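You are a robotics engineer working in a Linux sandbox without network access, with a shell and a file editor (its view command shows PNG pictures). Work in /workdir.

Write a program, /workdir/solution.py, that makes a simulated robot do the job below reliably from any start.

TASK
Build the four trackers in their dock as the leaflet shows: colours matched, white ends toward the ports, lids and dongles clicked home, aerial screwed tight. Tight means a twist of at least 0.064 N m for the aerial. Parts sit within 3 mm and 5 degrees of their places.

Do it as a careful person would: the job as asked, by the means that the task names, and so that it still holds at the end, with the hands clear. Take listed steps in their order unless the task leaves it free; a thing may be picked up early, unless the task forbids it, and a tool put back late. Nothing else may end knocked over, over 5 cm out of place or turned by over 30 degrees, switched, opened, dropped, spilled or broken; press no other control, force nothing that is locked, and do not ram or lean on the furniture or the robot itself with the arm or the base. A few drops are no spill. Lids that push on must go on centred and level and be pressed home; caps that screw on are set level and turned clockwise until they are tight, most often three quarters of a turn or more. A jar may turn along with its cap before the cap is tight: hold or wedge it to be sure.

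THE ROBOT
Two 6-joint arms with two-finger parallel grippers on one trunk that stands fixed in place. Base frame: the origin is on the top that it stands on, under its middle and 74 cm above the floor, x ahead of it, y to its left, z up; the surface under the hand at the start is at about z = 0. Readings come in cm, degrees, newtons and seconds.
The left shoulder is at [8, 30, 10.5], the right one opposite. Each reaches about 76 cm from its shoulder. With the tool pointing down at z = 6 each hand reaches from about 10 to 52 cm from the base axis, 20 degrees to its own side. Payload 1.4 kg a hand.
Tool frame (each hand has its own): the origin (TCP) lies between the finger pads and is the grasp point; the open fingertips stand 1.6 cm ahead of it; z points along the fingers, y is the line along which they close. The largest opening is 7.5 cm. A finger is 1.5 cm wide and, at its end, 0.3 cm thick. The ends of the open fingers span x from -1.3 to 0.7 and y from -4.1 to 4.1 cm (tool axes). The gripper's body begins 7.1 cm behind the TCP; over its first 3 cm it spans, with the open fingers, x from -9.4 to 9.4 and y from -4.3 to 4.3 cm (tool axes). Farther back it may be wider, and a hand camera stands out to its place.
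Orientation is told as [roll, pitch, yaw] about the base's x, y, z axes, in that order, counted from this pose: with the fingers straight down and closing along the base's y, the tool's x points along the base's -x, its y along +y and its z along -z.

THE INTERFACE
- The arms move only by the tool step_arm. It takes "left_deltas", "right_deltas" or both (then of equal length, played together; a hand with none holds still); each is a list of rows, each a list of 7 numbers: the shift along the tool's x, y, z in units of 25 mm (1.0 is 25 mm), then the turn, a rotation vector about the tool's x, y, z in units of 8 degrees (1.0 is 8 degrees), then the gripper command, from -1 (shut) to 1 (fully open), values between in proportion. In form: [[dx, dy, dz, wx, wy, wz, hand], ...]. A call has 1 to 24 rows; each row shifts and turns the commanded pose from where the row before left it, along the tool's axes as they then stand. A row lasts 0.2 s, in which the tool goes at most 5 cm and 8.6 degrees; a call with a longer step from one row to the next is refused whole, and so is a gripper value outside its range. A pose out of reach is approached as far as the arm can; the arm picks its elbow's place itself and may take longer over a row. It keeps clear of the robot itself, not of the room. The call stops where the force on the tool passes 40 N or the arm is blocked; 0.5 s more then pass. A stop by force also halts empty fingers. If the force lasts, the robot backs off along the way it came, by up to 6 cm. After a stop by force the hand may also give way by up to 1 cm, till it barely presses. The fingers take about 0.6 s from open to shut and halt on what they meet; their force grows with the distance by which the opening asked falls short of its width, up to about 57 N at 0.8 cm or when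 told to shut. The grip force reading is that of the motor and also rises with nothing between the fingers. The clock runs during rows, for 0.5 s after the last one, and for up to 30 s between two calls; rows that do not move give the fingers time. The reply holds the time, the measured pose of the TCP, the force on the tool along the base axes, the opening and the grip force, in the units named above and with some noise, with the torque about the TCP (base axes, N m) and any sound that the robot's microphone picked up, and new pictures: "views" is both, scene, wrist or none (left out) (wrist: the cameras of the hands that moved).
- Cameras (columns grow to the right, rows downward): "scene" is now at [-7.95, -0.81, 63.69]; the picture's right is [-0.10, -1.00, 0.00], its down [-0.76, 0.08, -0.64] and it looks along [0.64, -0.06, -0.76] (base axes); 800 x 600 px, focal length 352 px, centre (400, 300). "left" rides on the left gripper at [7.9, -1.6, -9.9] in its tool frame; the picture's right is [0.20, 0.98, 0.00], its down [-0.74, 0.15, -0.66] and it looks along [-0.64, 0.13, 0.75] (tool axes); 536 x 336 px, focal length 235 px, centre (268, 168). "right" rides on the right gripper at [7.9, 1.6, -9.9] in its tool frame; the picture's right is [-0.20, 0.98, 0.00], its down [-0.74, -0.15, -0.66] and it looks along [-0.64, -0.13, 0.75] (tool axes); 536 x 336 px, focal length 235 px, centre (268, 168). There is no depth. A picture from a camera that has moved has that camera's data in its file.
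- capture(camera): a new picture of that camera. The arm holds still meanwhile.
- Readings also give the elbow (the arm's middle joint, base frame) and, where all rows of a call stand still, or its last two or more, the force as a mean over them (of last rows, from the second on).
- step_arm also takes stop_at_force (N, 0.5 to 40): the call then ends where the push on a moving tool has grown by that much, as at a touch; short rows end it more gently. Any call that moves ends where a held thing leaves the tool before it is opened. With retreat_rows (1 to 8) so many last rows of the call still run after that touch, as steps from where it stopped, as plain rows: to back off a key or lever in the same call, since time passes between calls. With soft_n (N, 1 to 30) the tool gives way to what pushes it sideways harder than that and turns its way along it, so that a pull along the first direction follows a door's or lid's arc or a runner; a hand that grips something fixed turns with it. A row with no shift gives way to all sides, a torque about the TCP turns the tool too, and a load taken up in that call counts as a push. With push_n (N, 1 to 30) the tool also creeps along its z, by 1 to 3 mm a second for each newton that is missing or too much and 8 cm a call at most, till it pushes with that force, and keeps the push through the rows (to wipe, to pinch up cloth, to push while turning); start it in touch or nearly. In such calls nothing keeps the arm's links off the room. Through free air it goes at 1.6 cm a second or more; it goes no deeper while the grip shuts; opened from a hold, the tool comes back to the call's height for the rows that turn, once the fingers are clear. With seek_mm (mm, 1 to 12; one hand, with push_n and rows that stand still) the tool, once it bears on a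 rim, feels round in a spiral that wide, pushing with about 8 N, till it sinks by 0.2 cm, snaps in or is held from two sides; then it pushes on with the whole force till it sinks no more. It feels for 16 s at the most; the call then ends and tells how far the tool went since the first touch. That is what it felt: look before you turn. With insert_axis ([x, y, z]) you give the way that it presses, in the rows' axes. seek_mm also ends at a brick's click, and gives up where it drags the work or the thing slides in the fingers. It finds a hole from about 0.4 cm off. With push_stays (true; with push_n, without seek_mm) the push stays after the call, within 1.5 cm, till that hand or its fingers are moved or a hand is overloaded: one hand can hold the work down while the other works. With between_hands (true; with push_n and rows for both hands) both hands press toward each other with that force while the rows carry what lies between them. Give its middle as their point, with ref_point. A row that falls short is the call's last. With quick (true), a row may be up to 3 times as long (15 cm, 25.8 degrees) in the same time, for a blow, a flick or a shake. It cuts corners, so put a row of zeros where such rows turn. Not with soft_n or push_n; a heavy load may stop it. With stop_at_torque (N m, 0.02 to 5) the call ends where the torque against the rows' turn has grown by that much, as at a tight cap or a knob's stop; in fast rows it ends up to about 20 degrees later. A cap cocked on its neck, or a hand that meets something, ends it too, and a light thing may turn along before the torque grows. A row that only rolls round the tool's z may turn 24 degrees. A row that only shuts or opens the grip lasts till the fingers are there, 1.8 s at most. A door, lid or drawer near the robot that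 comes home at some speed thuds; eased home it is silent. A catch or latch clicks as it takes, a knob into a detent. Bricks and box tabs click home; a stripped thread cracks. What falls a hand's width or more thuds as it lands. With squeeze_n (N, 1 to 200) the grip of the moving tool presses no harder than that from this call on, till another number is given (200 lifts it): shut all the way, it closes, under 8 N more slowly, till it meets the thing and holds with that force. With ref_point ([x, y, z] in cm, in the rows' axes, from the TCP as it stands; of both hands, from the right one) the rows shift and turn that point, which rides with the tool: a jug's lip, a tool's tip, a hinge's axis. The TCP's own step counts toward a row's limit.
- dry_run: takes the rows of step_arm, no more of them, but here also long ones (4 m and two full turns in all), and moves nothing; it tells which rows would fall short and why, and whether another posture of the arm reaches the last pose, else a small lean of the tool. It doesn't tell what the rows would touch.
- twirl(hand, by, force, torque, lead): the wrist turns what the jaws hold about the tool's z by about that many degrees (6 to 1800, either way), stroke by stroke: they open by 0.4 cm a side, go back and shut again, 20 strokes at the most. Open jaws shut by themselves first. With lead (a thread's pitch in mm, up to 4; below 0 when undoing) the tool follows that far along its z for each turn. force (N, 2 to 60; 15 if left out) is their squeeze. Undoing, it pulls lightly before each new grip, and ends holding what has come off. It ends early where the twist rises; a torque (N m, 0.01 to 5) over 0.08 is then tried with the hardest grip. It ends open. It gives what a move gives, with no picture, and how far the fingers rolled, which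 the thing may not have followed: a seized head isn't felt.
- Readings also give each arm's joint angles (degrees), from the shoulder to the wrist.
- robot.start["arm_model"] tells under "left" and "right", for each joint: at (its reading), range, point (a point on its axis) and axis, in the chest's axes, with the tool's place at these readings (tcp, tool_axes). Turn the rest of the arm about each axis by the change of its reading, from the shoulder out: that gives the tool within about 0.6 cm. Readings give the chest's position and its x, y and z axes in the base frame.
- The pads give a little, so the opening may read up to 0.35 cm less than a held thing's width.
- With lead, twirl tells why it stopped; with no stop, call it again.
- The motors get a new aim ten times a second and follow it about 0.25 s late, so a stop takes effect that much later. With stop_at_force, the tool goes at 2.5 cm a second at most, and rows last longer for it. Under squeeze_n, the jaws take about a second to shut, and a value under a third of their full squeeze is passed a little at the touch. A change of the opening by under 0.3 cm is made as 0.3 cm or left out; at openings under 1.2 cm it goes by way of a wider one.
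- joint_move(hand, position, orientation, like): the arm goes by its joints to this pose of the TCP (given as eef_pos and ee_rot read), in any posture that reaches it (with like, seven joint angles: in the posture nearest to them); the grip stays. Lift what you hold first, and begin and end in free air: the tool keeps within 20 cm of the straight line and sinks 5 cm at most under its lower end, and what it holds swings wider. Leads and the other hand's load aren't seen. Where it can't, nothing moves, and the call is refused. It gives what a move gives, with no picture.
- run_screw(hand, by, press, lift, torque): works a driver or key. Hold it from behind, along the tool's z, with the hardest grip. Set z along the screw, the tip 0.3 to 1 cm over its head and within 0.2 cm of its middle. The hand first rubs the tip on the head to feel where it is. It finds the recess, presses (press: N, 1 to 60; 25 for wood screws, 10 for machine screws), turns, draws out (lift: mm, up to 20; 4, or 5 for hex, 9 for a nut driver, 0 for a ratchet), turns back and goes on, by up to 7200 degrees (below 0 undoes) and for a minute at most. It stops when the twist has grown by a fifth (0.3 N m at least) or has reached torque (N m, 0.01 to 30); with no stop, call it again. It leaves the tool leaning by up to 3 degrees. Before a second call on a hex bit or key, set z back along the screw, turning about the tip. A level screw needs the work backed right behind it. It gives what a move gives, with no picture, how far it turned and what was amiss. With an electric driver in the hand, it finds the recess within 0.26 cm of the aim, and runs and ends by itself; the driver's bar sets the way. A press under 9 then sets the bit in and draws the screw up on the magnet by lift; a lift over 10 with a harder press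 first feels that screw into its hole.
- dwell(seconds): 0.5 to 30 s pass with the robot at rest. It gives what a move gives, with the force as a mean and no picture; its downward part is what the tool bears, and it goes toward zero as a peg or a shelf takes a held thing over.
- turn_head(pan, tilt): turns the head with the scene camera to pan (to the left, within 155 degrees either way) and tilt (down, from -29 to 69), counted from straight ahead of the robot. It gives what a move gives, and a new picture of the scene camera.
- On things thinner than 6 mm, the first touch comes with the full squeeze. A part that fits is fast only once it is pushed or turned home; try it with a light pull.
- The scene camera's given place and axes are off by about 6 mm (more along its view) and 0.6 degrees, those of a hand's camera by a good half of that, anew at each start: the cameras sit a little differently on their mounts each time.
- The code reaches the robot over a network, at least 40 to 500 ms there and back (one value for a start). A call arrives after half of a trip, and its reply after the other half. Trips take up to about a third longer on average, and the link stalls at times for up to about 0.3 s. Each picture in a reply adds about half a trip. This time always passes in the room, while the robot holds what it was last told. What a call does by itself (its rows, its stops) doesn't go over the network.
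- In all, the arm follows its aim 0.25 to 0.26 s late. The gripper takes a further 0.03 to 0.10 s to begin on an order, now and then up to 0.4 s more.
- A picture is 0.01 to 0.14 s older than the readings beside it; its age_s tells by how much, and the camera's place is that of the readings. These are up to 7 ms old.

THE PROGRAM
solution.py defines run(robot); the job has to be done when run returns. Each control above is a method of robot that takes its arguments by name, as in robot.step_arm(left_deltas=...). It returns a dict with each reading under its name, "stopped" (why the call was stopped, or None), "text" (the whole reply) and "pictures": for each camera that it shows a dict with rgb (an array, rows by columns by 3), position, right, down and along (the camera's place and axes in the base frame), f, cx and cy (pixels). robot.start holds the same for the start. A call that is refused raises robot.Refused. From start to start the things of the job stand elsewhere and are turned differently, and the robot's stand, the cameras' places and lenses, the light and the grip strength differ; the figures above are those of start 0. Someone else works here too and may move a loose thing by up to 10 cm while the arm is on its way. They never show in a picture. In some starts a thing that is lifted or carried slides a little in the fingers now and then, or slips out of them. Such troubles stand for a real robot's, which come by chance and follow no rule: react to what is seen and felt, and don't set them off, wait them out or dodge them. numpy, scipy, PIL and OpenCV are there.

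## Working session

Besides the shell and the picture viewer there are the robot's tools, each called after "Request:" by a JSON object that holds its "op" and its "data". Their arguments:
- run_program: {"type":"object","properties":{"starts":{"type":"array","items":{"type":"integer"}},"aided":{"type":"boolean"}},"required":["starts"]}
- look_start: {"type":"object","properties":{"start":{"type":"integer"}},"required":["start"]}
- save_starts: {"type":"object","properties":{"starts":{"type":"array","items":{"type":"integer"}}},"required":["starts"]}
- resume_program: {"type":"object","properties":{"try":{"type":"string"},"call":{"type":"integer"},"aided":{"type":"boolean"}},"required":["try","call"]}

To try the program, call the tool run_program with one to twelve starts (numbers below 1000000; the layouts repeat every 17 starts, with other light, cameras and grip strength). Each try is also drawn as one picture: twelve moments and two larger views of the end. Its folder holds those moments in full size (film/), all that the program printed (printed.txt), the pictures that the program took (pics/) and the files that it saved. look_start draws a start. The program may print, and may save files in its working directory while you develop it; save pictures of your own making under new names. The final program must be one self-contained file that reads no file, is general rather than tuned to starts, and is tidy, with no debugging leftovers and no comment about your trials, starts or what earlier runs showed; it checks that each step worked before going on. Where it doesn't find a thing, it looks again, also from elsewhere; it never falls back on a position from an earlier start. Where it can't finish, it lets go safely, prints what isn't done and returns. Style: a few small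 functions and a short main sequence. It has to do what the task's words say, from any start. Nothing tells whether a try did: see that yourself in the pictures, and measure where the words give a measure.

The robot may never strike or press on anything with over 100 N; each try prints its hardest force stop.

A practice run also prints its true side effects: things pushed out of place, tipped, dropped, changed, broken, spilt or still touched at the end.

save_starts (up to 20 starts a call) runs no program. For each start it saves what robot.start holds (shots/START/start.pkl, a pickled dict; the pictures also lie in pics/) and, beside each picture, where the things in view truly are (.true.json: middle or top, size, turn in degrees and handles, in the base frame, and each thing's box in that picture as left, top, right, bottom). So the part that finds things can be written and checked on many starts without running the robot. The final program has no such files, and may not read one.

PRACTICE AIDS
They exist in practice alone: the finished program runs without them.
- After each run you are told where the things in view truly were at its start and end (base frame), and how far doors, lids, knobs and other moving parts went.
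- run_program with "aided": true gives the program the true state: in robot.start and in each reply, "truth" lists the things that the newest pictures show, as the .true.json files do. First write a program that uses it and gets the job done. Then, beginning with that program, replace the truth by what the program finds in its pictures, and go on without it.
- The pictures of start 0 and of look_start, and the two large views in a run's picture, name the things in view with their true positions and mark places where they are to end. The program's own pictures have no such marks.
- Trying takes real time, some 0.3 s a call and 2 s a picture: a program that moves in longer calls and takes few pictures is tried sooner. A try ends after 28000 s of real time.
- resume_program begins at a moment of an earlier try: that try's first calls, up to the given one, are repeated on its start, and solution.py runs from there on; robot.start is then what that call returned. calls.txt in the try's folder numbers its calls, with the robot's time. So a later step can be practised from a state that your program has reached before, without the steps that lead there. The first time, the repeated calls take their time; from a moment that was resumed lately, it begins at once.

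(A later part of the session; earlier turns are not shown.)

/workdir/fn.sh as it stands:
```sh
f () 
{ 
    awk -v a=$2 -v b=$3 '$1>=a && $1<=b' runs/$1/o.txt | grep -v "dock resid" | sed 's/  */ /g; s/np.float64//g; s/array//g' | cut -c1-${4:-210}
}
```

Request:
{"op": "run_program", "data": {"starts": [279,286,287,288,289,290,291,292], "aided": true}}

```text
start 279: the program ran to its end; ended at 1357 s after 497 calls; force stops 0; side effects: none; picture: runs/076_start279/film.png
truly, at the start (base frame, cm): charging dock middle [31.2, -10.2, 1.8], turned 137.0 degrees; red tracker shell middle [-4.4, 11.1, 1.0], turned -16.0 degrees; battery middle [12.4, 4.6, 0.8], turned -175.0 degrees; yellow tracker shell middle [32.6, -30.1, 1.0], turned 62.0 degrees; battery middle [6.3, 11.8, 0.8], turned -157.0 degrees; green tracker shell middle [19.9, 18.1, 1.0], turned -126.0 degrees; battery middle [-1.5, -9.1, 0.8], turned -32.0 degrees; blue tracker shell middle [13.5, -19.3, 1.0], turned -139.0 degrees; battery middle [45.2, -5.5, 0.8], turned -73.0 degrees; tracker lid middle [48.6, -34.4, 0.7], turned -48.0 degrees; red dongle middle [47.2, -20.7, 0.6], turned -134.0 degrees; tracker lid middle [38.2, -46.1, 0.7], turned -114.0 degrees; yellow dongle middle [65.1, -25.3, 0.6], turned 102.0 degrees; tracker lid middle [31.5, 7.3, 0.7], turned -132.0 degrees; green dongle middle [28.9, -37.8, 0.6], turned -162.0 degrees; tracker lid middle [54.8, -17.8, 0.7], turned 43.0 degrees
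truly, at the end (base frame, cm): charging dock middle [31.2, -10.2, 1.8], turned 137.0 degrees; red tracker shell middle [40.3, -15.9, 3.0], turned 137.0 degrees; battery middle [25.3, -1.3, 3.8], turned 137.0 degrees; yellow tracker shell middle [35.3, -11.0, 3.0], turned 137.0 degrees; green tracker shell middle [30.2, -6.2, 3.0], turned 137.0 degrees; blue tracker shell middle [25.1, -1.4, 3.0], turned 137.0 degrees; tracker lid middle [25.1, -1.4, 4.3], turned 137.0 degrees; red dongle middle [35.8, -20.7, 3.8], turned -44.0 degrees; tracker lid middle [30.2, -6.2, 4.3], turned -44.0 degrees; yellow dongle middle [30.7, -15.9, 3.8], turned -44.0 degrees; tracker lid middle [35.3, -11.0, 4.3], turned -44.0 degrees; green dongle middle [25.6, -11.0, 3.8], turned 136.0 degrees; tracker lid middle [40.3, -15.9, 4.3], turned -43.0 degrees; blue dongle middle [20.5, -6.2, 3.8], turned -44.0 degrees; aerial middle [28.2, -13.4, 6.9], turned 3.0 degrees; leaflet middle [51.8, 7.5, 13.3], turned -45.0 degrees
497 All four trackers are built.
calls 497 fitted 17 real 1006s

start 286: the program ran to its end; ended at 1392 s after 450 calls; force stops 0; side effects: none; picture: runs/076_start286/film.png
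truly, at the start (base frame, cm): charging dock middle [39.0, -14.9, 1.8], turned -101.0 degrees; red tracker shell middle [35.1, 25.1, 1.0], turned 82.0 degrees; battery middle [30.4, 8.7, 0.8], turned 149.0 degrees; yellow tracker shell middle [9.2, 10.6, 1.0], turned 155.0 degrees; battery middle [18.8, -8.8, 0.8], turned 143.0 degrees; green tracker shell middle [39.4, 10.0, 1.0], turned 121.0 degrees; battery middle [47.8, 10.0, 0.8], turned 67.0 degrees; blue tracker shell middle [21.4, 0.0, 1.0], turned -88.0 degrees; battery middle [10.5, 3.6, 0.8], turned 100.0 degrees; tracker lid middle [50.8, -58.4, 0.7], turned 18.0 degrees; red dongle middle [37.3, -41.1, 0.6], turned 173.0 degrees; tracker lid middle [21.7, -21.0, 0.7], turned 150.0 degrees; yellow dongle middle [42.2, -47.7, 0.6], turned -13.0 degrees; tracker lid middle [42.7, -40.3, 0.7], turned -172.0 degrees; tracker lid middle [41.2, -70.0, 0.7], turned 21.0 degrees; blue dongle middle [28.6, -44.7, 0.6], turned 8.0 degrees
truly, at the end (base frame, cm): charging dock middle [39.0, -14.9, 1.8], turned -101.0 degrees; red tracker shell middle [38.8, -4.2, 3.0], turned -101.0 degrees; battery middle [36.0, -17.9, 3.8], turned -101.0 degrees; yellow tracker shell middle [37.5, -11.1, 3.0], turned -101.0 degrees; battery middle [34.6, -24.9, 3.8], turned -101.0 degrees; green tracker shell middle [36.2, -18.0, 3.0], turned -101.0 degrees; battery middle [38.6, -4.1, 3.8], turned -101.0 degrees; blue tracker shell middle [34.8, -24.8, 3.0], turned -101.0 degrees; battery middle [37.2, -11.1, 3.8], turned -101.0 degrees; tracker lid middle [38.8, -4.2, 4.3], turned 79.0 degrees; red dongle middle [45.3, -5.4, 3.8], turned 79.0 degrees; tracker lid middle [34.8, -24.8, 4.3], turned 79.0 degrees; yellow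 dongle middle [44.0, -12.3, 3.8], turned -101.0 degrees; tracker lid middle [36.2, -18.0, 4.3], turned -101.0 degrees; green dongle middle [42.7, -19.2, 3.8], turned 79.0 degrees; tracker lid middle [37.5, -11.1, 4.3], turned 79.0 degrees
450 All four trackers are built.
calls 450 fitted 17 real 954s

start 287: the program ran to its end; ended at 1305 s after 444 calls; force stops 0; side effects: none; picture: runs/076_start287/film.png
truly, at the start (base frame, cm): charging dock middle [22.5, -23.9, 1.8], turned 107.0 degrees; red tracker shell middle [44.6, -11.3, 1.0], turned -87.0 degrees; battery middle [44.4, 26.4, 0.8], turned 120.0 degrees; yellow tracker shell middle [15.5, -0.8, 1.0], turned 111.0 degrees; battery middle [40.1, 8.6, 0.8], turned -136.0 degrees; green tracker shell middle [18.0, 9.5, 1.0], turned 53.0 degrees; battery middle [44.6, -1.8, 0.8], turned -153.0 degrees; blue tracker shell middle [31.6, 24.4, 1.0], turned 96.0 degrees; battery middle [28.1, 13.2, 0.8], turned 7.0 degrees; tracker lid middle [38.3, -25.3, 0.7], turned -87.0 degrees; red dongle middle [50.9, -66.5, 0.6], turned 175.0 degrees; tracker lid middle [40.2, -67.2, 0.7], turned 171.0 degrees; yellow dongle middle [43.6, -35.6, 0.6], turned -129.0 degrees; tracker lid middle [38.1, -43.2, 0.7], turned 99.0 degrees; green dongle middle [52.5, -52.9, 0.6], turned 12.0 degrees; tracker lid middle [37.5, -51.8, 0.7], turned -160.0 degrees
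truly, at the end (base frame, cm): charging dock middle [22.5, -23.9, 1.8], turned 107.0 degrees; red tracker shell middle [27.6, -33.3, 3.0], turned 107.0 degrees; battery middle [21.7, -13.2, 3.8], turned 107.0 degrees; yellow tracker shell middle [25.6, -26.7, 3.0], turned 107.0 degrees; battery middle [27.8, -33.2, 3.8], turned 107.0 degrees; green tracker shell middle [23.6, -19.9, 3.0], turned 106.0 degrees; battery middle [25.7, -26.7, 3.8], turned 107.0 degrees; blue tracker shell middle [21.6, -13.2, 3.0], turned 107.0 degrees; battery middle [23.8, -19.8, 3.8], turned 106.0 degrees; tracker lid middle [25.6, -26.7, 4.3], turned -73.0 degrees; red dongle middle [21.3, -35.2, 3.8], turned -74.0 degrees; tracker lid middle [21.6, -13.2, 4.3], turned -73.0 degrees; yellow dongle middle [19.3, -28.5, 3.8], turned -74.0 degrees; tracker lid middle [23.6, -19.9, 4.3], turned -74.0 degrees; green dongle middle [17.3, -21.8, 3.8], turned -73.0 degrees; tracker lid middle [27.6, -33.3, 4.3], turned 106.0 degrees
444 All four trackers are built.
calls 444 fitted 17 real 914s

start 288: the program ran to its end; ended at 1270 s after 438 calls; force stops 1, the hardest at 42 N; side effects: none; picture: runs/076_start288/film.png
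truly, at the start (base frame, cm): charging dock middle [33.0, -20.0, 1.8], turned -90.0 degrees; red tracker shell middle [52.2, 11.3, 1.0], turned 7.0 degrees; battery middle [39.0, 1.1, 0.8], turned 153.0 degrees; yellow tracker shell middle [30.9, 5.3, 1.0], turned 152.0 degrees; battery middle [19.6, 21.5, 0.8], turned 121.0 degrees; green tracker shell middle [44.8, -17.1, 1.0], turned -122.0 degrees; battery middle [36.4, 13.3, 0.8], turned -54.0 degrees; blue tracker shell middle [20.2, -16.8, 1.0], turned -51.0 degrees; battery middle [47.3, -5.4, 0.8], turned -78.0 degrees; tracker lid middle [45.9, -33.1, 0.7], turned -133.0 degrees; red dongle middle [21.1, -30.4, 0.6], turned -63.0 degrees; tracker lid middle [61.4, -49.9, 0.7], turned 7.0 degrees; yellow dongle middle [39.8, -46.8, 0.6], turned 10.0 degrees; tracker lid middle [21.3, -38.0, 0.7], turned 172.0 degrees; green dongle middle [12.9, -52.5, 0.6], turned 80.0 degrees; tracker lid middle [31.2, -45.9, 0.7], turned -158.0 degrees
truly, at the end (base frame, cm): charging dock middle [32.4, -22.2, 1.8], turned -95.0 degrees; red tracker shell middle [31.2, -11.6, 3.0], turned -95.0 degrees; battery middle [29.2, -32.4, 3.8], turned -95.0 degrees; yellow tracker shell middle [30.6, -18.6, 3.0], turned -95.0 degrees; battery middle [30.4, -18.6, 3.8], turned -95.0 degrees; green tracker shell middle [29.9, -25.6, 3.0], turned -95.0 degrees; battery middle [31.0, -11.6, 3.8], turned -95.0 degrees; blue tracker shell middle [29.4, -32.4, 3.0], turned -95.0 degrees; battery middle [29.7, -25.6, 3.8], turned -95.0 degrees; tracker lid middle [30.6, -18.6, 4.3], turned -95.0 degrees; red dongle middle [37.7, -12.2, 3.8], turned -95.0 degrees; tracker lid middle [31.2, -11.6, 4.3], turned 85.0 degrees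; yellow dongle middle [37.1, -19.1, 3.8], turned 85.0 degrees; tracker lid middle [29.9, -25.6, 4.3], turned 85.0 degrees; green dongle middle [36.5, -26.1, 3.8], turned 85.0 degrees; tracker lid middle [29.4, -32.4, 4.3], turned 85.0 degrees
375 Trying again: the right arm stopped: stopped in row 1 (right hand): the force on the tool passed its limit at 42 N (the readings are from after the stop); the commanded pose is now the measured one.
438 All four trackers are built.
calls 438 fitted 17 real 950s

start 289: the program ran to its end; ended at 1269 s after 432 calls; force stops 0; side effects: none; picture: runs/076_start289/film.png
truly, at the start (base frame, cm): charging dock middle [28.6, -16.1, 1.8], turned -172.0 degrees; red tracker shell middle [44.8, 1.7, 1.0], turned -11.0 degrees; battery middle [20.7, 28.2, 0.8], turned 116.0 degrees; yellow tracker shell middle [36.3, 0.0, 1.0], turned -15.0 degrees; battery middle [32.7, 11.1, 0.8], turned -128.0 degrees; green tracker shell middle [30.3, 28.0, 1.0], turned -135.0 degrees; battery middle [39.0, 25.7, 0.8], turned -97.0 degrees; blue tracker shell middle [39.7, 35.3, 1.0], turned 149.0 degrees; battery middle [16.1, 8.8, 0.8], turned 122.0 degrees; tracker lid middle [25.8, -30.3, 0.7], turned -66.0 degrees; red dongle middle [35.5, -36.2, 0.6], turned 174.0 degrees; yellow dongle middle [43.5, -29.7, 0.6], turned -172.0 degrees; tracker lid middle [60.3, -38.8, 0.7], turned 59.0 degrees; green dongle middle [52.0, -36.7, 0.6], turned -174.0 degrees; tracker lid middle [49.0, -54.0, 0.7], turned 9.0 degrees; blue dongle middle [49.4, -45.0, 0.6], turned 43.0 degrees
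truly, at the end (base frame, cm): charging dock middle [28.6, -16.1, 1.8], turned -172.0 degrees; red tracker shell middle [38.7, -12.4, 3.0], turned -172.0 degrees; battery middle [38.6, -12.2, 3.8], turned -171.0 degrees; yellow tracker shell middle [31.7, -13.5, 3.0], turned -172.0 degrees; green tracker shell middle [24.8, -14.5, 3.0], turned -171.0 degrees; battery middle [24.8, -14.3, 3.8], turned -171.0 degrees; blue tracker shell middle [17.9, -15.5, 3.0], turned -172.0 degrees; battery middle [17.9, -15.2, 3.8], turned -172.0 degrees; tracker lid middle [17.9, -15.5, 4.3], turned 8.0 degrees; red dongle middle [39.6, -19.0, 3.8], turned -171.0 degrees; tracker lid middle [24.8, -14.5, 4.3], turned -171.0 degrees; yellow dongle middle [32.7, -20.0, 3.8], turned -171.0 degrees; tracker lid middle [38.7, -12.4, 4.3], turned 8.0 degrees; green dongle middle [25.7, -21.0, 3.8], turned -171.0 degrees; tracker lid middle [31.7, -13.5, 4.3], turned 8.0 degrees; blue dongle middle [18.8, -22.0, 3.8], turned 9.0 degrees
432 All four trackers are built.
calls 432 fitted 17 real 920s

start 290: the program ran to its end; ended at 1285 s after 432 calls; force stops 0; side effects: none; picture: runs/076_start290/film.png
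truly, at the start (base frame, cm): charging dock middle [22.2, -8.9, 1.8], turned 170.0 degrees; red tracker shell middle [54.4, 41.6, 1.0], turned -157.0 degrees; battery middle [34.2, 36.0, 0.8], turned -62.0 degrees; yellow tracker shell middle [19.8, 27.1, 1.0], turned -114.0 degrees; battery middle [20.9, 18.6, 0.8], turned -157.0 degrees; green tracker shell middle [12.2, 6.7, 1.0], turned 64.0 degrees; battery middle [26.2, 11.5, 0.8], turned 133.0 degrees; blue tracker shell middle [35.7, 5.6, 1.0], turned -55.0 degrees; battery middle [33.9, 27.1, 0.8], turned -3.0 degrees; tracker lid middle [44.8, -6.9, 0.7], turned 114.0 degrees; red dongle middle [45.7, -22.6, 0.6], turned 63.0 degrees; tracker lid middle [22.7, -29.9, 0.7], turned 110.0 degrees; yellow dongle middle [49.7, -34.8, 0.6], turned -80.0 degrees; tracker lid middle [43.4, -15.4, 0.7], turned -45.0 degrees; green dongle middle [47.4, -29.6, 0.6], turned -100.0 degrees; tracker lid middle [60.2, -29.1, 0.7], turned 122.0 degrees
truly, at the end (base frame, cm): charging dock middle [22.2, -9.0, 1.8], turned 170.0 degrees; red tracker shell middle [33.0, -8.7, 3.0], turned 170.0 degrees; yellow tracker shell middle [26.1, -7.5, 3.0], turned 170.0 degrees; battery middle [33.1, -8.5, 3.8], turned 170.0 degrees; green tracker shell middle [19.2, -6.2, 3.0], turned 170.0 degrees; blue tracker shell middle [12.3, -5.0, 3.0], turned 170.0 degrees; battery middle [26.1, -7.3, 3.8], turned 170.0 degrees; tracker lid middle [26.1, -7.5, 4.3], turned 170.0 degrees; red dongle middle [31.8, -15.2, 3.8], turned 170.0 degrees; tracker lid middle [12.3, -5.0, 4.3], turned -10.0 degrees; yellow dongle middle [24.9, -13.9, 3.8], turned -10.0 degrees; tracker lid middle [19.2, -6.2, 4.3], turned 170.0 degrees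; green dongle middle [18.0, -12.7, 3.8], turned -10.0 degrees; tracker lid middle [33.0, -8.7, 4.3], turned 170.0 degrees; blue dongle middle [11.1, -11.5, 3.8], turned -10.0 degrees; aerial middle [21.5, -13.3, 6.9], turned -99.0 degrees
432 All four trackers are built.
calls 432 fitted 17 real 933s

start 291: the program ran to its end; ended at 1740 s after 575 calls; force stops 0; side effects: none; picture: runs/076_start291/film.png
truly, at the start (base frame, cm): charging dock middle [37.2, 30.4, 1.8], turned -93.0 degrees; red tracker shell middle [19.9, 33.7, 1.0], turned 80.0 degrees; battery middle [26.4, 44.8, 0.8], turned -172.0 degrees; yellow tracker shell middle [21.8, 68.1, 1.0], turned 107.0 degrees; battery middle [31.5, 53.3, 0.8], turned 86.0 degrees; green tracker shell middle [38.2, 52.1, 1.0], turned 4.0 degrees; battery middle [22.8, 57.6, 0.8], turned 124.0 degrees; blue tracker shell middle [19.4, 44.7, 1.0], turned 156.0 degrees; battery middle [56.0, 43.9, 0.8], turned -121.0 degrees; tracker lid middle [48.8, -21.8, 0.7], turned 78.0 degrees; red dongle middle [36.1, -6.8, 0.6], turned -50.0 degrees; tracker lid middle [31.8, 0.6, 0.7], turned -76.0 degrees; yellow dongle middle [6.2, 7.0, 0.6], turned 37.0 degrees; tracker lid middle [31.8, 9.3, 0.7], turned -152.0 degrees; green dongle middle [13.3, -3.3, 0.6], turned 101.0 degrees; tracker lid middle [40.0, 2.8, 0.7], turned 91.0 degrees
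truly, at the end (base frame, cm): charging dock middle [37.2, 30.4, 1.8], turned -93.0 degrees; red tracker shell middle [35.4, 41.1, 3.0], turned -93.0 degrees; yellow tracker shell middle [35.2, 34.1, 3.0], turned -93.0 degrees; green tracker shell middle [34.9, 27.0, 3.0], turned -93.0 degrees; blue tracker shell middle [34.5, 20.1, 3.0], turned -93.0 degrees; tracker lid middle [35.4, 41.1, 4.3], turned 87.0 degrees; red dongle middle [42.1, 40.7, 3.8], turned -93.0 degrees; tracker lid middle [35.2, 34.1, 4.3], turned -93.0 degrees; yellow dongle middle [41.8, 33.8, 3.8], turned -92.0 degrees; tracker lid middle [34.9, 27.0, 4.3], turned 87.0 degrees; green dongle middle [41.4, 26.7, 3.8], turned 88.0 degrees; tracker lid middle [34.5, 20.1, 4.3], turned 88.0 degrees; blue dongle middle [41.1, 19.8, 3.8], turned -92.0 degrees; aerial middle [41.6, 30.2, 6.9], turned -93.0 degrees; dongle holder middle [28.1, -23.6, 0.9], turned -100.0 degrees
152 Trying again: it has slipped from the fingers.
189 Trying again: it has slipped from the fingers.
242 Trying again: it has slipped from the fingers.
267 Trying again: it has slipped from the fingers.
575 All four trackers are built.
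calls 575 fitted 17 real 1172s

start 292: the program ran to its end; ended at 2450 s after 714 calls; force stops 0; side effects: none; picture: runs/076_start292/film.png
truly, at the start (base frame, cm): charging dock middle [23.0, -9.8, 1.8], turned 50.0 degrees; red tracker shell middle [19.8, 22.8, 1.0], turned -179.0 degrees; battery middle [-1.2, 8.6, 0.8], turned -134.0 degrees; yellow tracker shell middle [-12.4, 0.6, 1.0], turned -127.0 degrees; battery middle [14.2, 4.3, 0.8], turned 57.0 degrees; green tracker shell middle [8.2, 14.8, 1.0], turned 12.0 degrees; battery middle [20.1, 7.8, 0.8], turned 153.0 degrees; blue tracker shell middle [-6.5, -16.7, 1.0], turned 81.0 degrees; battery middle [25.6, 12.3, 0.8], turned 162.0 degrees; tracker lid middle [57.1, -24.8, 0.7], turned 118.0 degrees; tracker lid middle [27.7, -30.3, 0.7], turned -43.0 degrees; yellow dongle middle [66.6, -32.4, 0.7], turned 144.0 degrees; tracker lid middle [47.9, -16.1, 0.7], turned -117.0 degrees; green dongle middle [38.7, -35.7, 0.6], turned 115.0 degrees; tracker lid middle [39.0, -12.9, 0.7], turned -65.0 degrees; blue dongle middle [47.1, -33.9, 0.6], turned -74.0 degrees
truly, at the end (base frame, cm): charging dock middle [23.0, -9.7, 1.8], turned 50.0 degrees; red tracker shell middle [18.0, -19.1, 3.0], turned 50.0 degrees; yellow tracker shell middle [22.4, -13.8, 3.0], turned 50.0 degrees; green tracker shell middle [26.9, -8.4, 3.0], turned 50.0 degrees; blue tracker shell middle [31.4, -3.0, 3.0], turned 50.0 degrees; tracker lid middle [31.4, -3.0, 4.3], turned 50.0 degrees; red dongle middle [12.9, -15.0, 3.9], turned 50.0 degrees; tracker lid middle [22.4, -13.8, 4.3], turned 50.0 degrees; yellow dongle middle [73.1, -33.0, 0.6], turned 45.0 degrees; tracker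 lid middle [26.9, -8.4, 4.3], turned -130.0 degrees; green dongle middle [38.7, -35.7, 0.6], turned 115.0 degrees; tracker lid middle [18.0, -19.1, 4.3], turned 50.0 degrees; blue dongle middle [47.1, -33.9, 0.6], turned -74.0 degrees; aerial middle [19.7, -6.9, 6.9], turned 50.0 degrees; leaflet middle [52.4, 6.5, 13.3], turned -45.0 degrees
111 Trying again: it has slipped from the fingers.
131 Trying again: the fingers did not close on it.
467 Trying again: the fingers did not close on it.
505 Trying again: the fingers did not close on it.
521 Trying again: no arm can bring it to its place.
528 Trying again: no arm can bring it to its place.
559 Trying again: no arm can bring it to its place.
583 Trying again: no arm can bring it to its place.
608 Trying again: no arm can bring it to its place.
646 Trying again: no arm can bring it to its place.
671 Trying again: no arm can bring it to its place.
708 Stopped, because no arm can bring it to its place.
714 Not done: yellow dongle, green dongle, blue dongle
calls 714 fitted 14 real 1582s
```

```bash
cd /workdir; . ./fn.sh; f 076_start292 440 570 190 | head -90
```

```text
 440 1411 sight 1.00 mm [0.1, -0.2, -0.2] deg [0.4, -0.1, 0.0] true-est in dock [-0.3, -0.8, 0.2] tilt 1/1 im123 
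 441 1414 sight 1.00 mm [0.1, 0.1, -0.0] deg [0.3, -0.1, 0.0] true-est in dock [-0.1, -1.0, 0.7] tilt 0/0 im124 
 442 1417 sight 1.00 mm [0.1, -0.0, -0.0] deg [-0.0, -0.1, 0.0] true-est in dock [-0.6, -0.9, -0.4] tilt 0/0 im125 
 444 1428 feel_in True mm [-0.2, 0.6, 4.4] deg [-0.1, 0.4, 0.2] push 3.5 [-1. 1.]
 445 1430 > step_arm None ['heard: snap'] {'right': [1.6, 0.7, 6.9]}
 446 1432 click True 1 mm [-0.8, 0.1, -0.1] deg [-0.9, 0.9, 0.3]
 449 1436 INSPECT ('dongle', 'red') ok agreed 1.00 mm [-0.0, -0.1, 0.1] deg [-1.0, 0.4, -0.3] TRUE off [-0.5, -0.7, -0.0] yaw 0 tilt 1 im126
 449 1436 === install ('dongle', 'yellow') -3.5 real 994s
 449 1436 plan 11.0s right ('dongle', 'yellow') [ 67.1 -31.7 0.6] q0.97 yaw 0 tilt -45 -45 cost 34.4 ASIDE SLANT mm [-5.9, 0.2, -0.4] deg [-0.3, -0.2, -5.6] [ 37. -12.] up [ 0. 1. -0.]->[0. 
 451 1455 notice im127 gone [] new []
 451 1455 plan 9.1s right ('dongle', 'yellow') [ 67.1 -31.7 0.6] q0.97 yaw 0 tilt -45 -45 cost 36.7 ASIDE SLANT mm [-6.4, 0.7, -2.1] deg [1.4, -0.6, -11.4] [42. -3.] up [ 0. 1. -0.]->[0. 1. 
 452 1465 notice im128 gone [] new []
 453 1468 straddle q0.00 mm [0.0, 0.0, 0.0] deg [-0.0, 0.0, 0.0] im129
 459 1475 land False 5 open 7.2 mm [-1.5, -0.1, -2.2] deg [-0.2, -0.2, -0.6] z/cmd 3.8/-8.2/0N 2.8/-11.3/3N 2.8/-13.5/3N 2.7/-15.7/4N 2.6/-17.9/5N 2.7/-20.0/5N
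 460 1478 straddle q0.00 mm [0.0, 0.0, 0.0] deg [-0.0, 0.0, 0.0] im130
 466 1485 land True 5 open 7.2 mm [-1.6, 0.3, -1.7] deg [-0.3, -0.7, -0.1] z/cmd 5.4/-0.7/-0N 2.8/-5.0/-0N 3.0/-7.1/2N 2.8/-9.5/4N 2.7/-11.7/5N 2.3/-13.9/5N
 466 1485 straddle moved mm [0.0, 0.0, 0.0] deg [-0.0, 0.0, 0.0] true-est [-5.0, -6.8, 1.2] yaw 143/147 tilt 93 landed mm [-1.6, 0.3, -1.7] deg [-0.3, -0.7, -0.1]
 467 1487 !! take the fingers did not close on it
 467 1487 !! install the fingers did not close on it
 467 1487 PRINT Trying again: the fingers did not close on it.
 467 1487 recover
 471 1496 anchor: tool off command mm [2.0, -2.0, 1.3] deg [0.0, 0.0, -0.2] lean 63.6
 472 1497 anchor: tool off command mm [-3.8, 4.2, -0.7] deg [0.4, -1.0, 0.1] lean 68.2
 477 1514 dock not seen im131
 477 1514 dock not seen im132
 477 1514 dock not seen im133
 477 1514 FALLEN 8.9s ('dongle', 'yellow') merit 0.57 perched [ 72.13 -33.48 0.94] up [-0.57 -0.82 0.08] from [ 5. -2.] true-est [-6.3, -6.2, -3.4] yaw 48/-130 tilt 90 im134 im135 im136
 483 1540 survey 5 dock mm [3.4, -0.0, 0.0] deg [0.0, 0.0, 0.8] gdon:0.89 bdon:0.88 rac:0.77 ydon:0.70 ydon:0.56
 483 1540 === install ('dongle', 'yellow') -3.5 real 1062s
 483 1540 plan 3.7s right ('dongle', 'yellow') [ 72.1 -33.5 0.9] q0.70 yaw 270 tilt -31 -31 cost 21.0 ASIDE SLANT mm [2.5, 2.1, -3.7] deg [2.9, -1.1, -0.1] [22. 6.] up [-0.6 -0.8 0.1]->[ 0. 
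 484 1557 notice im137 gone [(('dongle', 'yellow'), ([ 68., -33.]))] new []
 485 1560 straddle q0.44 mm [1.4, 0.5, 11.4] deg [0.4, 179.1, -0.8] im138
 491 1567 land False 5 open 3.7 mm [-3.7, 4.6, -4.7] deg [-1.6, -0.2, -0.1] z/cmd 9.2/-5.8/3N 8.7/-13.1/7N 8.3/-19.9/9N 8.1/-26.5/9N 8.0/-33.0/12N 7.8/-39.3/13N
 492 1570 straddle q0.45 mm [1.2, -0.1, 1.4] deg [0.1, -0.6, -0.3] im139
 498 1577 land False 5 open 3.7 mm [-4.1, 4.2, -5.2] deg [-1.8, -0.0, -0.0] z/cmd 9.8/-5.3/3N 9.3/-13.0/7N 8.8/-20.4/8N 8.3/-27.4/8N 8.3/-34.0/12N 8.1/-40.5/12N
 499 1579 straddle q0.46 mm [1.3, -0.4, 1.6] deg [0.4, -0.4, -0.2] im140
 504 1586 land False 4 open 3.7 mm [-4.6, 5.1, -5.0] deg [-1.6, -0.5, -0.1] z/cmd 9.5/-3.5/2N 8.9/-11.0/7N 9.0/-18.1/7N 8.5/-25.2/9N 8.8/-32.0/10N
 504 1586 straddle moved mm [1.3, -0.4, 1.6] deg [0.4, -0.4, -0.2] true-est [-6.6, -4.2, -3.1] yaw 48/-130 tilt 90 landed mm [-4.6, 5.1, -5.0] deg [-1.6, -0.5, -0.1]
 505 1587 !! take the fingers did not close on it
 505 1587 !! install the fingers did not close on it
 505 1587 PRINT Trying again: the fingers did not close on it.
 505 1587 recover
 509 1596 anchor: tool off command mm [-0.1, -0.1, -0.1] deg [0.1, -0.0, 0.0] lean 63.6
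 510 1597 anchor: tool off command mm [-3.1, -0.3, -0.6] deg [0.1, -0.7, 0.4] lean 67.9
 515 1612 dock not seen im141
 515 1612 dock not seen im142
 515 1612 dock not seen im143
 515 1612 FALLEN 5.6s ('dongle', 'yellow') merit 0.55 table [ 73.86 -32.52 0.59] up [0. 1. 0.] from [2. 1.] true-est [-7.6, -4.8, 0.1] yaw 45/47 tilt 90 im144 im145 im146
 521 1635 survey 4 dock mm [3.3, 0.0, 0.0] deg [0.0, 0.0, 0.8] bdon:0.91 ydon:0.91 gdon:0.86 rac:0.80
 521 1635 === install ('dongle', 'yellow') -3.5 real 1109s
 521 1635 !! plan no arm can bring it to its place
 521 1635 !! approach no arm can bring it to its place
 521 1635 !! install no arm can bring it to its place
 521 1635 PRINT Trying again: no arm can bring it to its place.
 521 1635 recover
 521 1635 anchor: tool off command mm [0.0, -0.0, 0.0] deg [-0.0, -0.1, 0.0] lean 63.7
 522 1648 anchor: tool off command mm [-1.5, -1.7, 0.4] deg [0.4, -0.0, -0.3] lean 67.2
 528 1663 survey 4 dock mm [3.3, 0.1, 0.0] deg [0.0, 0.0, 0.8] bdon:0.90 gdon:0.90 rac:0.79 ydon:0.55
 528 1663 === install ('dongle', 'yellow') -3.5 real 1130s
 528 1663 !! plan no arm can bring it to its place
 528 1663 !! approach no arm can bring it to its place
 528 1663 !! install no arm can bring it to its place
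 528 1663 PRINT Trying again: no arm can bring it to its place.
 528 1663 recover
 528 1663 anchor: tool off command mm [-0.1, -0.0, -0.0] deg [-0.1, 0.0, 0.0] lean 63.7
 529 1676 anchor: tool off command mm [0.0, -0.1, -0.1] deg [0.0, -0.0, -0.0] lean 67.2
 535 1691 survey 4 dock mm [3.3, 0.1, 0.0] deg [0.0, 0.0, 0.8] gdon:0.91 bdon:0.90 rac:0.79 ydon:0.33
 535 1691 === install ('dongle', 'yellow') -3.5 real 1152s
 535 1691 explore; lacks [('dongle', 'yellow')]
 536 1702 notice im147 gone [] new []
 536 1702 explored 4 rac:0.75 gdon:0.91 bdon:0.90 ydon:0.33
 542 1720 survey 4 dock mm [3.3, 0.1, 0.0] deg [0.0, 0.0, 0.8] gdon:0.88 bdon:0.87 rac:0.84 ydon:0.35
 542 1720 explore; lacks [('dongle', 'yellow')]
 543 1730 notice im148 gone [] new []
 543 1730 explored 4 bdon:0.90 rac:0.79 gdon:0.88 ydon:0.35
 543 1730 explore; lacks [('dongle', 'yellow')]
 544 1736 notice im149 gone [] new []
 544 1736 explored 4 gdon:0.96 bdon:0.90 rac:0.79 ydon:0.35
 544 1736 explore; lacks [('dongle', 'yellow')]
 545 1738 notice im150 gone [] new []
 545 1738 explored 4 gdon:0.96 bdon:0.90 rac:0.79 ydon:0.35
 549 1757 dock not seen im151
 549 1757 dock not seen im152
 549 1757 dock not seen im153
 549 1757 FALLEN 5.7s ('dongle', 'yellow') merit 0.00 NONE [ 58.96 -19.25 2.2 ] up [0. 0. 1.] from [-14. 13.] true-est [141.4, -137.5, -16.0] yaw 45/-32 tilt 90 im154 im155 im156
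 549 1757 explore; lacks [('dongle', 'yellow')]
 550 1769 notice im157 gone [] new []
 550 1769 explored 4 gdon:0.96 bdon:0.90 rac:0.79 ydon:0.35
 550 1769 explore; lacks [('dongle', 'yellow')]
 552 1778 notice im158 gone [] new []
```

```bash
cd /workdir; . ./fn.sh; f 076_start288 352 400 200 | head -60
```

```text
 352 1032 gauge 1.00 mm [-0.1, -19.0, 19.4] deg [-90.9, -0.2, 0.1] true-est in dock [0.3, 0.1, 0.5] tilt 2/1 im107 held [-0.27 -0.01 3.26] tilt 1
 354 1038 sight 0.95 mm [-0.1, 0.2, 0.0] deg [0.7, 0.1, 0.0] true-est in dock [-0.2, 0.2, 0.4] tilt 1/0 im108 
 355 1040 sight 1.00 mm [-0.0, -0.1, 0.0] deg [-0.2, 0.0, -0.0] true-est in dock [-0.0, -0.1, 0.1] tilt 1/0 im109 
 356 1043 sight 1.00 mm [-0.1, 0.1, 0.0] deg [0.4, 0.1, -0.0] true-est in dock [-0.7, 0.3, 1.0] tilt 1/0 im110 
 358 1055 feel_in True mm [0.0, 1.3, 5.0] deg [-0.0, -0.4, 0.1] push 3.5 [1. 1.]
 360 1058 > step_arm None ['heard: snap'] {'right': [-0.7, 0.4, 15.6]}
 361 1060 click True 2 mm [-0.4, 2.4, -0.9] deg [0.5, -0.6, 0.0]
 364 1063 INSPECT ('dongle', 'yellow') ok agreed 0.92 mm [0.4, 0.7, -0.8] deg [-1.2, 0.2, 0.2] TRUE off [0.0, -0.0, -1.0] yaw 0 tilt 1 im111
 364 1063 === install ('dongle', 'red') -10.5 real 779s
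 364 1063 plan 3.9s right ('dongle', 'red') [ 21. -30.8 0.6] q0.98 yaw 180 tilt 0 0 cost 4.9 ASIDE [29.5 0. ] up [0. 1. 0.]->[0. 1. 0.]
 365 1070 notice im112 gone [] new []
 366 1072 straddle q0.96 mm [-1.6, -0.0, -0.5] deg [0.0, 0.1, -0.0] im113
 369 1076 land False 2 open 6.8 mm [2.2, -0.6, -7.7] deg [-1.7, 1.1, -0.4] z/cmd 12.1/-2.1/16N 9.0/-11.3/22N 7.7/-18.2/30N
 370 1078 straddle q0.95 mm [-1.3, 0.1, -0.3] deg [0.0, -0.0, -0.0] im114
 374 1084 > step_arm stopped in row 1 (right hand): the force on the tool passed its limit at 42 N (the readings are from after the stop); the commanded pose is now the measured one ['stopped in row 1
 374 1084 anchor: tool off command mm [6.4, -4.3, -33.7] deg [-1.0, 1.9, -0.8] lean 2.2
 375 1085 !! play the right arm stopped: stopped in row 1 (right hand): the force on the tool passed its limit at 42 N (the readings are from after the stop); the commanded pose is now the measured on
 375 1085 !! land the right arm stopped: stopped in row 1 (right hand): the force on the tool passed its limit at 42 N (the readings are from after the stop); the commanded pose is now the measured on
 375 1085 !! straddle the right arm stopped: stopped in row 1 (right hand): the force on the tool passed its limit at 42 N (the readings are from after the stop); the commanded pose is now the measure
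 375 1085 !! take the right arm stopped: stopped in row 1 (right hand): the force on the tool passed its limit at 42 N (the readings are from after the stop); the commanded pose is now the measured on
 375 1085 !! install the right arm stopped: stopped in row 1 (right hand): the force on the tool passed its limit at 42 N (the readings are from after the stop); the commanded pose is now the measured
 375 1085 PRINT Trying again: the right arm stopped: stopped in row 1 (right hand): the force on the tool passed its limit at 42 N (the readings are from after the stop); the commanded pose is now the
 375 1085 recover
 379 1092 anchor: tool off command mm [2.3, 0.9, 0.5] deg [0.0, -0.1, -0.0] lean 66.9
 380 1092 anchor: tool off command mm [2.6, -1.6, 0.9] deg [0.2, 0.8, 0.3] lean 62.4
 386 1116 dock not seen im115
 386 1116 dock not seen im116
 386 1116 dock not seen im117
 386 1116 FALLEN 19.8s ('dongle', 'red') merit 0.62 table [ 20.99 -30.82 0.59] up [ 0. -1. 0.] from [-0. 0.] true-est [1.1, 4.2, 0.1] yaw -63/115 tilt 90 im118 im119 im120
 392 1145 dock not seen im121
 392 1145 dock not seen im122
 392 1145 dock not seen im123
 392 1145 survey 2 dock mm [3.9, -0.3, 0.0] deg [0.0, 0.0, -0.3] rdon:0.97 rac:0.78
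 392 1145 === install ('dongle', 'red') -10.5 real 865s
 392 1145 plan 2.3s right ('dongle', 'red') [ 20.9 -30.6 0.6] q0.97 yaw 180 tilt 0 0 cost 5.7 ASIDE [29.5 0. ] up [-0. -1. -0.]->[ 0. -1. 0.]
 393 1172 notice im124 gone [] new []
 394 1175 straddle q0.73 mm [-0.4, -0.1, 0.2] deg [0.0, 0.2, -0.0] im125
 395 1177 land True 0 open 5.6 mm [0.1, 0.1, -0.1] deg [0.2, -0.0, -0.2] z/cmd 0.1/-2.4/0N
 395 1177 straddle moved mm [-0.4, -0.1, 0.2] deg [0.0, 0.2, -0.0] true-est [0.8, 4.5, -0.5] yaw -63/116 tilt 90 landed mm [0.1, 0.1, -0.1] deg [0.2, -0.0, -0.2]
 397 1180 took w 4.28 of 4.40 50.3
 397 1180 set down [29.5 0. 0.59]
```

```bash
cd /workdir; cat m.py | head -20; python3 m.py 076_start292 2 0.55 127 128 129 130; cp v/a.png v/b.png;  python3 m.py 076_start288 2 0.55 112 113 114 125; cat src/6_plan.py
```

```text
import sys,cv2,numpy as np
"""m.py run cols scale ids... -> v/a.png"""
run,cols,sc=sys.argv[1],int(sys.argv[2]),float(sys.argv[3]); import glob
d=glob.glob(f'/workdir/runs/{run}*')[0]
ims=[cv2.resize(cv2.imread(f'{d}/ov/{int(i):03d}.jpg'),None,fx=sc,fy=sc,interpolation=cv2.INTER_AREA) for i in sys.argv[4:]]
from vis import save
save([i[...,::-1] for i in ims],'/workdir/v/a.png',cols)
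# ---------------------------------------------------------------- Choosing an arm, a grasp and a way

Grasp = namedtuple('Grasp', 'T width yaw tilt')  # T: the tool's pose in the thing's frame
# `goal` is a pose in the dock's frame or, with `aside`, one on the table; `final` is what the grasp has become by then.
Move = namedtuple('Move', 'cost arm thing grasp final goal aside', defaults=[False])
TILTS = (0, -8, 8, -16, 16, -24, 24, -31, 31, -38, 38)
SLANTS = [-40, -14, -.4, 0], [40, 14, .4, .3]  # the bounds of skew, lean, slide and lift
NEVER = 1e3


def grasp_of(thing, yaw, tilt):
    """The fingers close along the thing's y at yaw 0; with a tilt above 0 the hand leans away from its camera."""
    half = thing.model.half
    height = SEATS[thing.kind].grip - half[2] + .55 * abs(np.sin(np.radians(tilt))) * (thing.kind != 'dongle')
    return Grasp(shift(z=height) @ turn('z', yaw) @ DOWN @ turn('y', tilt) @ inv(TIP), 2 * half[int(yaw % 180 == 0)], yaw, tilt)


def upright_grasps(thing, tilts=TILTS):
    return [grasp_of(thing, yaw, tilt) for yaw in range(0, 360, 45 if thing.kind == 'aerial' else 90) for tilt in tilts]


def lying_grasps(thing):
    """Grasps of a lying dongle by its rear, from which its plug can be swung down."""
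    grasps = [grasp_of(thing, yaw, s * tilt) for yaw in range(0, 360, 90) for s in (1, -1) for tilt in (57, 66, 78, 90)]
    deeper = shift(*[0, 0, .3] - .15 * thing.T[2, :3])
    return [grasp._replace(T=deeper @ grasp.T) for grasp in grasps if (thing.T @ grasp.T)[2, 2] < -.75]


def side_grasps(thing, tilts):
    """Grasps by the middle of a thing, or by the aerial's sleeve, whichever face it lies on."""
    foot, grasps = shift(z=-1.5 * (thing.kind == 'aerial')) @ inv(thing.levelled()), []
    half = abs(foot[:3, :3].T) @ thing.model.half
    for yaw, tilt in product(range(0, 360, 90), tilts):
        tips = foot @ shift(z=max(.35 + .55 * abs(np.sin(np.radians(tilt))), half[2] - .2, 2 * half[2] - 1.1)) @ turn('z', yaw)
        grasps.append(Grasp(tips @ DOWN @ turn('y', tilt) @ inv(TIP), 2 * half[int(yaw % 180 == 0)], yaw, tilt))
    return [grasp for grasp in grasps if grasp.width < 6.4]


def toward_ends(thing, grasp):
    """A grasp moved to either end of a thing."""
    along = np.cross(thing.T[2, :3], grasp.T[:3, 1])
    reach = max(0, abs(along) @ thing.model.half - (1.3 if thing.kind == 'dongle' else .8)) * (thing.kind != 'aerial')
    return [grasp._replace(T=shift(*s * reach * along) @ grasp.T) for s in (1, -1)]


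def slanted(thing, grasp, skew, lean, slide, lift):
    """A grasp turned about the vertical, leant along the way that it closes, and shifted; the fingers square the thing again."""
    tool, (a, b) = thing.T @ grasp.T, np.radians([abs(skew), abs(lean)])
    tips = shift(*apply(tool, TIP[:3, 3])) @ turn('z', np.degrees(np.arctan2(-tool[0, 1], tool[1, 1])))
    across = 2 * abs(inv(thing.T) @ tips @ turn('z', skew))[:3, 1] @ thing.model.half
    width = min(across, (grasp.width + (2.3 + 2 * abs(slide)) * np.sin(a)) / np.cos(a)) + np.sin(b)
    slant = tips @ turn('z', skew) @ shift(slide, 0, lift + np.sin(b) * width / 2) @ turn('x', lean) @ inv(tips)
    return grasp._replace(T=inv(thing.T) @ slant @ tool, width=width)


def effort(arm, tool, blocks, opening, high):
    """What it costs to come down to a tool pose from a height: more with tilt, near limits and near obstacles."""
    postures = [arm.over(tool, z) for z in (0, .7, high / 2, high)]
    room = min(map(slack, postures))
    if room < 2.5:
        return 2 * NEVER - room
    if (gap := arm.clearance(postures[0], blocks, opening)) < -.05:
        return NEVER - 200 * gap
    gap = min(arm.clearance(q, blocks, opening) for q in postures[1:])
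    own = min(arm.self_clearance(q, opening) for q in postures)
    stretched = max(0, 22 + BEND - postures[0][2]) / 2.5
    tight = stretched + max(0, 14 - room) ** 2 / 30 + 12 * max(0, .6 - gap) + 10 * max(0, 1.3 - own) ** 2
    return NEVER * (gap < .1 or own < -.7) + (np.arccos(-tool[2, 2].clip(-1, 1)) / .25) ** 2 + tight


def berth(thing):
    """How much wider than a thing the fingers open to take it, and from how far above they come."""
    return (3.2, 7.5) if thing.kind == 'aerial' else (1.2, 5)


def pick_effort(arm, thing, grasp, blocks, wider=0.):
    spare, high = berth(thing)
    sunk = max(0, abs(thing.T[2, :3]) @ thing.model.half - thing.T[2, 3])  # then the table seems that much too low as well
    tool = shift(z=sunk) @ thing.T @ grasp.T
    blind = arm.blind(shift(z=1.6) @ tool, apply(tool, TIP[:3, 3]) + [0, 0, .5], blocks)
    cost = effort(arm, tool, blocks, grasp.width + spare + wider, high) + 6 * blind
    return cost + NEVER * (cost < NEVER and arm.clearance(arm.solve(tool), blocks, grasp.width) < 0)  # it would grip a neighbour too


def endings(cell, thing, place):
    """The moves that would bring a thing to a place in the dock, if it could be picked up so."""
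    seat, moves = SEATS[thing.kind], []
    for arm in cell.arms:
        blocks = cell.obstacles(arm, but=thing)
        for grasp in upright_grasps(thing):
            tool = shift(z=seat.rest) @ cell.dock @ place @ grasp.T
            cost = effort(arm, tool, blocks, grasp.width + seat.spare, seat.rim - seat.rest + 2.5) + cell.whim()
            cost += 3 * (thing.kind == 'dongle' and arm.blind(shift(z=1) @ tool, apply(tool, TIP[:3, 3]), blocks))
            pressed = arm.solve(tool, [0, 0, -max(seat.push, 4)], apply(tool, TIP[:3, 3]))
            if cost < NEVER and slack(pressed) > 0 and arm.self_clearance(pressed, grasp.width) > .4:
                for angle in seat.turns:
                    final = grasp_of(thing, grasp.yaw + angle, grasp.tilt)
                    moves.append(Move(cost, arm, thing, final, final, place @ turn('z', -angle)))
    moves.sort(key=lambda move: move.cost)
    if thing.kind == 'dongle' and thing.T[2, 2] < .7:
        return [move._replace(grasp=grasp, cost=move.cost + (abs(grasp.tilt) - 57) / 5) for move in moves
                for grasp in lying_grasps(thing) if grasp.yaw == move.final.yaw % 360]
    return moves


def tilt_of(held):
    """The tilt of the grasp in which a part has this pose in the tool's frame."""
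    return np.degrees(np.arctan2(held[0, 2], -held[2, 2]))


def swing(wall, held, end, lean, thickness):
    """Tool poses that swing a dongle down against a wall: its lean goes to 0, and its tilt in the fingers to `end`."""
    start, poses = tilt_of(held), []
    way, (sideways, _, length) = np.sign(start - end), apply(turn('y', start) @ inv(PAD) @ held, [0, 0, -2.2])
    for k in np.linspace(0, 1, 6):
        sin, cos = np.sin(np.radians(lean * (1 - k))), np.cos(np.radians(lean * (1 - k)))
        out = max(length * sin + .21 * cos, (length - 1.1) * sin + thickness * cos) - (way * sideways + .15 * k) * cos
        tilt = start + k * (end - start) - way * lean * (1 - k)
        poses.append(wall @ shift(0, out, .7 + length * cos) @ turn('z', -90 * way) @ DOWN @ turn('y', tilt) @ inv(PAD))
    return poses


def wall_of(dock, angle):
    """The foot of the middle of one of the dock's sides; y points out."""
    return dock @ turn('z', angle) @ shift(0, DOCK.half[int(angle % 180 == 0)], -DOCK_TOP)


def plan_swing(cell, move, held):
    """The best place along the dock's sides to stand a held dongle up: the wall's pose and the tool's."""
    walls = [wall_of(cell.dock, angle) @ shift(x) for angle in range(0, 360, 90)
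             for x in (np.arange(-12, 13, 3) if angle % 180 == 0 else (-4, 0, 4))]
    blocks, thickness, options = cell.obstacles(move.arm, but=move.thing), 1.48 - move.grasp.width / 2, []
    for wall, lean in product(walls, np.minimum([60, 45, 72], abs(tilt_of(held) - move.final.tilt) + np.array([0, -12, 12]))):
        poses = swing(wall, held, move.final.tilt, max(lean, 5), thickness)
        room = min(slack(move.arm.solve(T)) for T in (poses[0], poses[-1]))
        if room > 4 and distances(apply(wall, [[0, 1.8, 1], [0, 3.6, 1]]), blocks).min() > 1.6:
            options.append((max(0, 20 - room) + max(0, lean - 60) + 60 * (1 + poses[0][2, 2]) + cell.whim(), wall, poses))
    for _, wall, poses in sorted(options, key=lambda option: option[0]):
        ends = shift(*1.5 * wall[:3, 1]) @ poses[0], poses[0], poses[3], poses[-1], wall @ shift(0, 2, -1) @ inv(wall) @ poses[-1]
        if all(effort(move.arm, T, blocks, move.grasp.width + .8, 3.5) < 12 for T in ends):
            if not move.arm.blind(ends[-1], apply(ends[-1], TIP[:3, 3]), blocks):
                return wall, poses


def cheapest(cell, thing, ends, but):
    """The best of these endings for which a thing can be picked up where it is."""
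    blocks, picks, moves = {arm: cell.obstacles(arm, but) for arm in cell.arms}, {}, []
    for move in ends:
        if move.cost < min((m.cost + 4 for m in moves), default=NEVER):
            key = move.arm, move.grasp.yaw % 360, move.grasp.tilt
            if key not in picks:
                picks[key] = pick_effort(move.arm, thing, move.grasp, blocks[move.arm])
            moves.append(move._replace(cost=move.cost + picks[key]))
    for move in sorted(moves, key=lambda move: move.cost)[:12]:
        if move.cost < NEVER and (move.grasp.tilt == move.final.tilt or plan_swing(cell, move, inv(move.grasp.T))):
            return move


def free_spots(cell, thing):
    """Places and headings in the middle of the table where a thing could be set down, the likelier ones first."""
    spots = grid(np.arange(12, 50, 2.5), np.arange(-36, 37, 3), [1])
    room = distances(spots, cell.obstacles(cell.arms[0], but=thing)).min(0) - norm(sorted(thing.model.half)[1:])
    spots = spots[(room > 1) & (apply(inv(cell.leaflet), spots)[:, 1] < -5)]
    options = [(norm(spot - [28, 0, 0]) + rng.uniform(0, 25), *spot[:2], yaw) for spot in spots for yaw in range(0, 360, 30)]
    return [shift(x, y) @ turn('z', yaw) for _, x, y, yaw in sorted(options)]


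def lifts(cell, thing):
    """Picks that only lift a thing to put it down elsewhere. Where no square grasp is easy, the best ones are slanted at random."""
    blocks = {arm: cell.obstacles(arm, but=thing) for arm in cell.arms}

    def pick(arm, square, slant, extra):
        grasp = slanted(thing, square, *slant)
        cost = extra + abs(slant) @ [.25, .7, 3, 8] + pick_effort(arm, thing, grasp, blocks[arm]) + NEVER * (grasp.width > 6.4)
        return Move(cost + cell.whim(), arm, thing, grasp, square, thing.levelled(), aside=True), slant, extra

    squares = (upright_grasps if thing.T[2, 2] > .7 else side_grasps)(thing, (*TILTS, -45, -52))
    tried = [pick(arm, square, np.zeros(4), 0) for arm, square in product(cell.arms, squares)]
    if min(move.cost for move, *_ in tried) > 8:
        tried += [pick(move.arm, end, slant, 5) for move, slant, _ in tried for end in toward_ends(thing, move.final)]
    for good_enough in range(8, 24, 2):
        if min(move.cost for move, *_ in tried) > good_enough:
            tried += [pick(move.arm, move.final, np.clip(rng.normal(slant, [15, 5, .3, .1]), *SLANTS), extra)
                      for move, slant, extra in sorted(tried, key=lambda entry: entry[0].cost)[:60] for _ in range(5)]
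    return [move for move, *_ in tried if move.cost < NEVER]


def flips(cell, thing, but):
    """Picks that turn a thing a quarter nearer to upright: the hand leans one way to take it, the other way to put it down."""
    blocks, level, moves = {arm: cell.obstacles(arm, but) for arm in cell.arms}, thing.levelled(), []
    for arm, grasp in product(cell.arms, side_grasps(thing, (40, 45, 50))):
        rest = Thing(thing.name, turn('y', -90 * np.sign(grasp.tilt)) @ turn('z', -grasp.yaw) @ level).levelled()
        lowest = min(apply(rest @ grasp.T, arm.spread(grasp.width + berth(thing)[0]))[:, 2] - arm.balls[:, 3])
        if rest[2, 2] > level[2, 2] + .5 and abs(rest[2, 1]) < .5 and lowest > -.04:
            cost = pick_effort(arm, thing, grasp, blocks[arm]) + cell.whim()
            moves += [Move(cost, arm, thing, grasp, grasp, rest, aside=True)] * bool(cost < NEVER)
    return moves


def set_aside(cell, thing, picks, onward, good_enough):
    """Joins one of these picks with a place on the table, from where `onward` gives the cost of going on."""
    blocks, moves = {arm: cell.obstacles(arm, but=thing) for arm in cell.arms}, []
    picks = sorted(picks, key=lambda pick: pick.cost)[:8]
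    for spot in free_spots(cell, thing)[:300 if picks else 0]:
        cost, i = min((pick.cost + pick_effort(pick.arm, Thing(thing.name, spot @ pick.goal), pick.final, blocks[pick.arm]), i)
                      for i, pick in enumerate(picks))
        if cost < NEVER and (cost := cost + onward(Thing(thing.name, spot @ picks[i].goal))) < NEVER:
            moves.append(picks[i]._replace(cost=cost, goal=spot @ picks[i].goal))
            if len(moves) == 12 or cost < picks[0].cost + good_enough:
                break
    return min(moves, key=lambda move: move.cost, default=None)


def rescue(cell, thing):
    """A move that lays a fallen thing on the table, turned further toward upright where that can be done."""
    onward = lambda there: min((move.cost for move in flips(cell, there, thing)), default=NEVER) if there.upset() else 0
    return (set_aside(cell, thing, flips(cell, thing, thing) if thing.upset() else [], onward, 15)
            or set_aside(cell, thing, lifts(cell, thing), onward, 15))


def spare_port_endings(cell, thing, place):
    """Moves that stand a dongle in another free port, where it can be taken by its other faces."""
    for port in (place_of('dongle', colour) for colour in BAYS):
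        there = Thing(thing.name, cell.dock @ port)
        if norm(port - place) > 1 and all(norm(t.T[:3, 3] - port[:3, 3]) > 1 for t in cell.fitted):
            if cheapest(cell, there, endings(cell, there, place), thing):
                yield from endings(cell, thing, port)


def awkwardness(cell, jobs):
    """What it would cost to fill these places in the dock, leaving the picking aside."""
    return sum(min([40] + [move.cost for move in endings(cell, Thing(name, cell.dock @ place), place)]) for name, place in jobs)


def plan_slide(cell, jobs):
    """The best way to push the dock a little along, if that eases these jobs: an arm, its pose, the direction and how far."""
    home, options = cell.dock, [(awkwardness(cell, jobs) - 3, None)]
    for angle, length in product(range(0, 360, 90), (2, 3.5)):
        wall, front = wall_of(home, angle), wall_of(home, angle + 180)
        way, breadth = front[:3, 1], DOCK.half[int(angle % 180 != 0)]
        swept = apply(front, grid(np.linspace(-breadth, breadth, 30), [length / 2, length], [1]))
        if distances(swept, cell.obstacles(cell.arms[0])).min() > .5:
            pushes = [(arm, wall @ shift(0, 1.5, .9) @ turn('z', yaw) @ DOWN @ turn('y', tilt) @ inv(TIP))
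                      for arm, yaw, tilt in product(cell.arms, range(0, 360, 30), (0, -16, 16))]
            costs = np.array([effort(arm, T, cell.obstacles(arm), 0, 4) for arm, T in pushes])
            cell.dock = shift(*length * way) @ home
            costs += [effort(arm, shift(*length * way) @ T, cell.obstacles(arm), 0, 4) for arm, T in pushes]
            options.append((costs.min() / 4 + length + awkwardness(cell, jobs), (*pushes[costs.argmin()], way, length)))
            cell.dock = home
    return min(options, key=lambda option: option[0])[1]


def plan(cell, things, place):
    """The next move toward filling a place in the dock with one of these things."""
    options = []
    for thing in things:
        if thing.perched or thing.upset():
            options.append((0, rescue(cell, thing), thing, []))
            continue
        ends = endings(cell, thing, place)
        if thing.kind == 'dongle' and thing.T[2, 2] < .7 and not (ends and ends[0].cost < 8):
            ends += [move._replace(cost=move.cost + 6) for move in spare_port_endings(cell, thing, place)]
        ends.sort(key=lambda move: move.cost)
        move = cheapest(cell, thing, ends, thing)
        options.append((move.cost + 10 * (1 - thing.quality) if move else NEVER - thing.quality, move, thing, ends))
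    for cost, move, thing, ends in sorted(options, key=lambda option: option[0]):
        if ends and not (move and move.cost < ends[0].cost + 10):
            onward = lambda there: getattr(cheapest(cell, there, ends, thing), 'cost', NEVER)
            aside = set_aside(cell, thing, lifts(cell, thing), onward, ends[0].cost + 2)
            move = aside if aside and not (move and move.cost < aside.cost + 4) else move
        if move:
            return move
        cell.distrust(thing)
    raise Trouble('no arm can bring it to its place')
```

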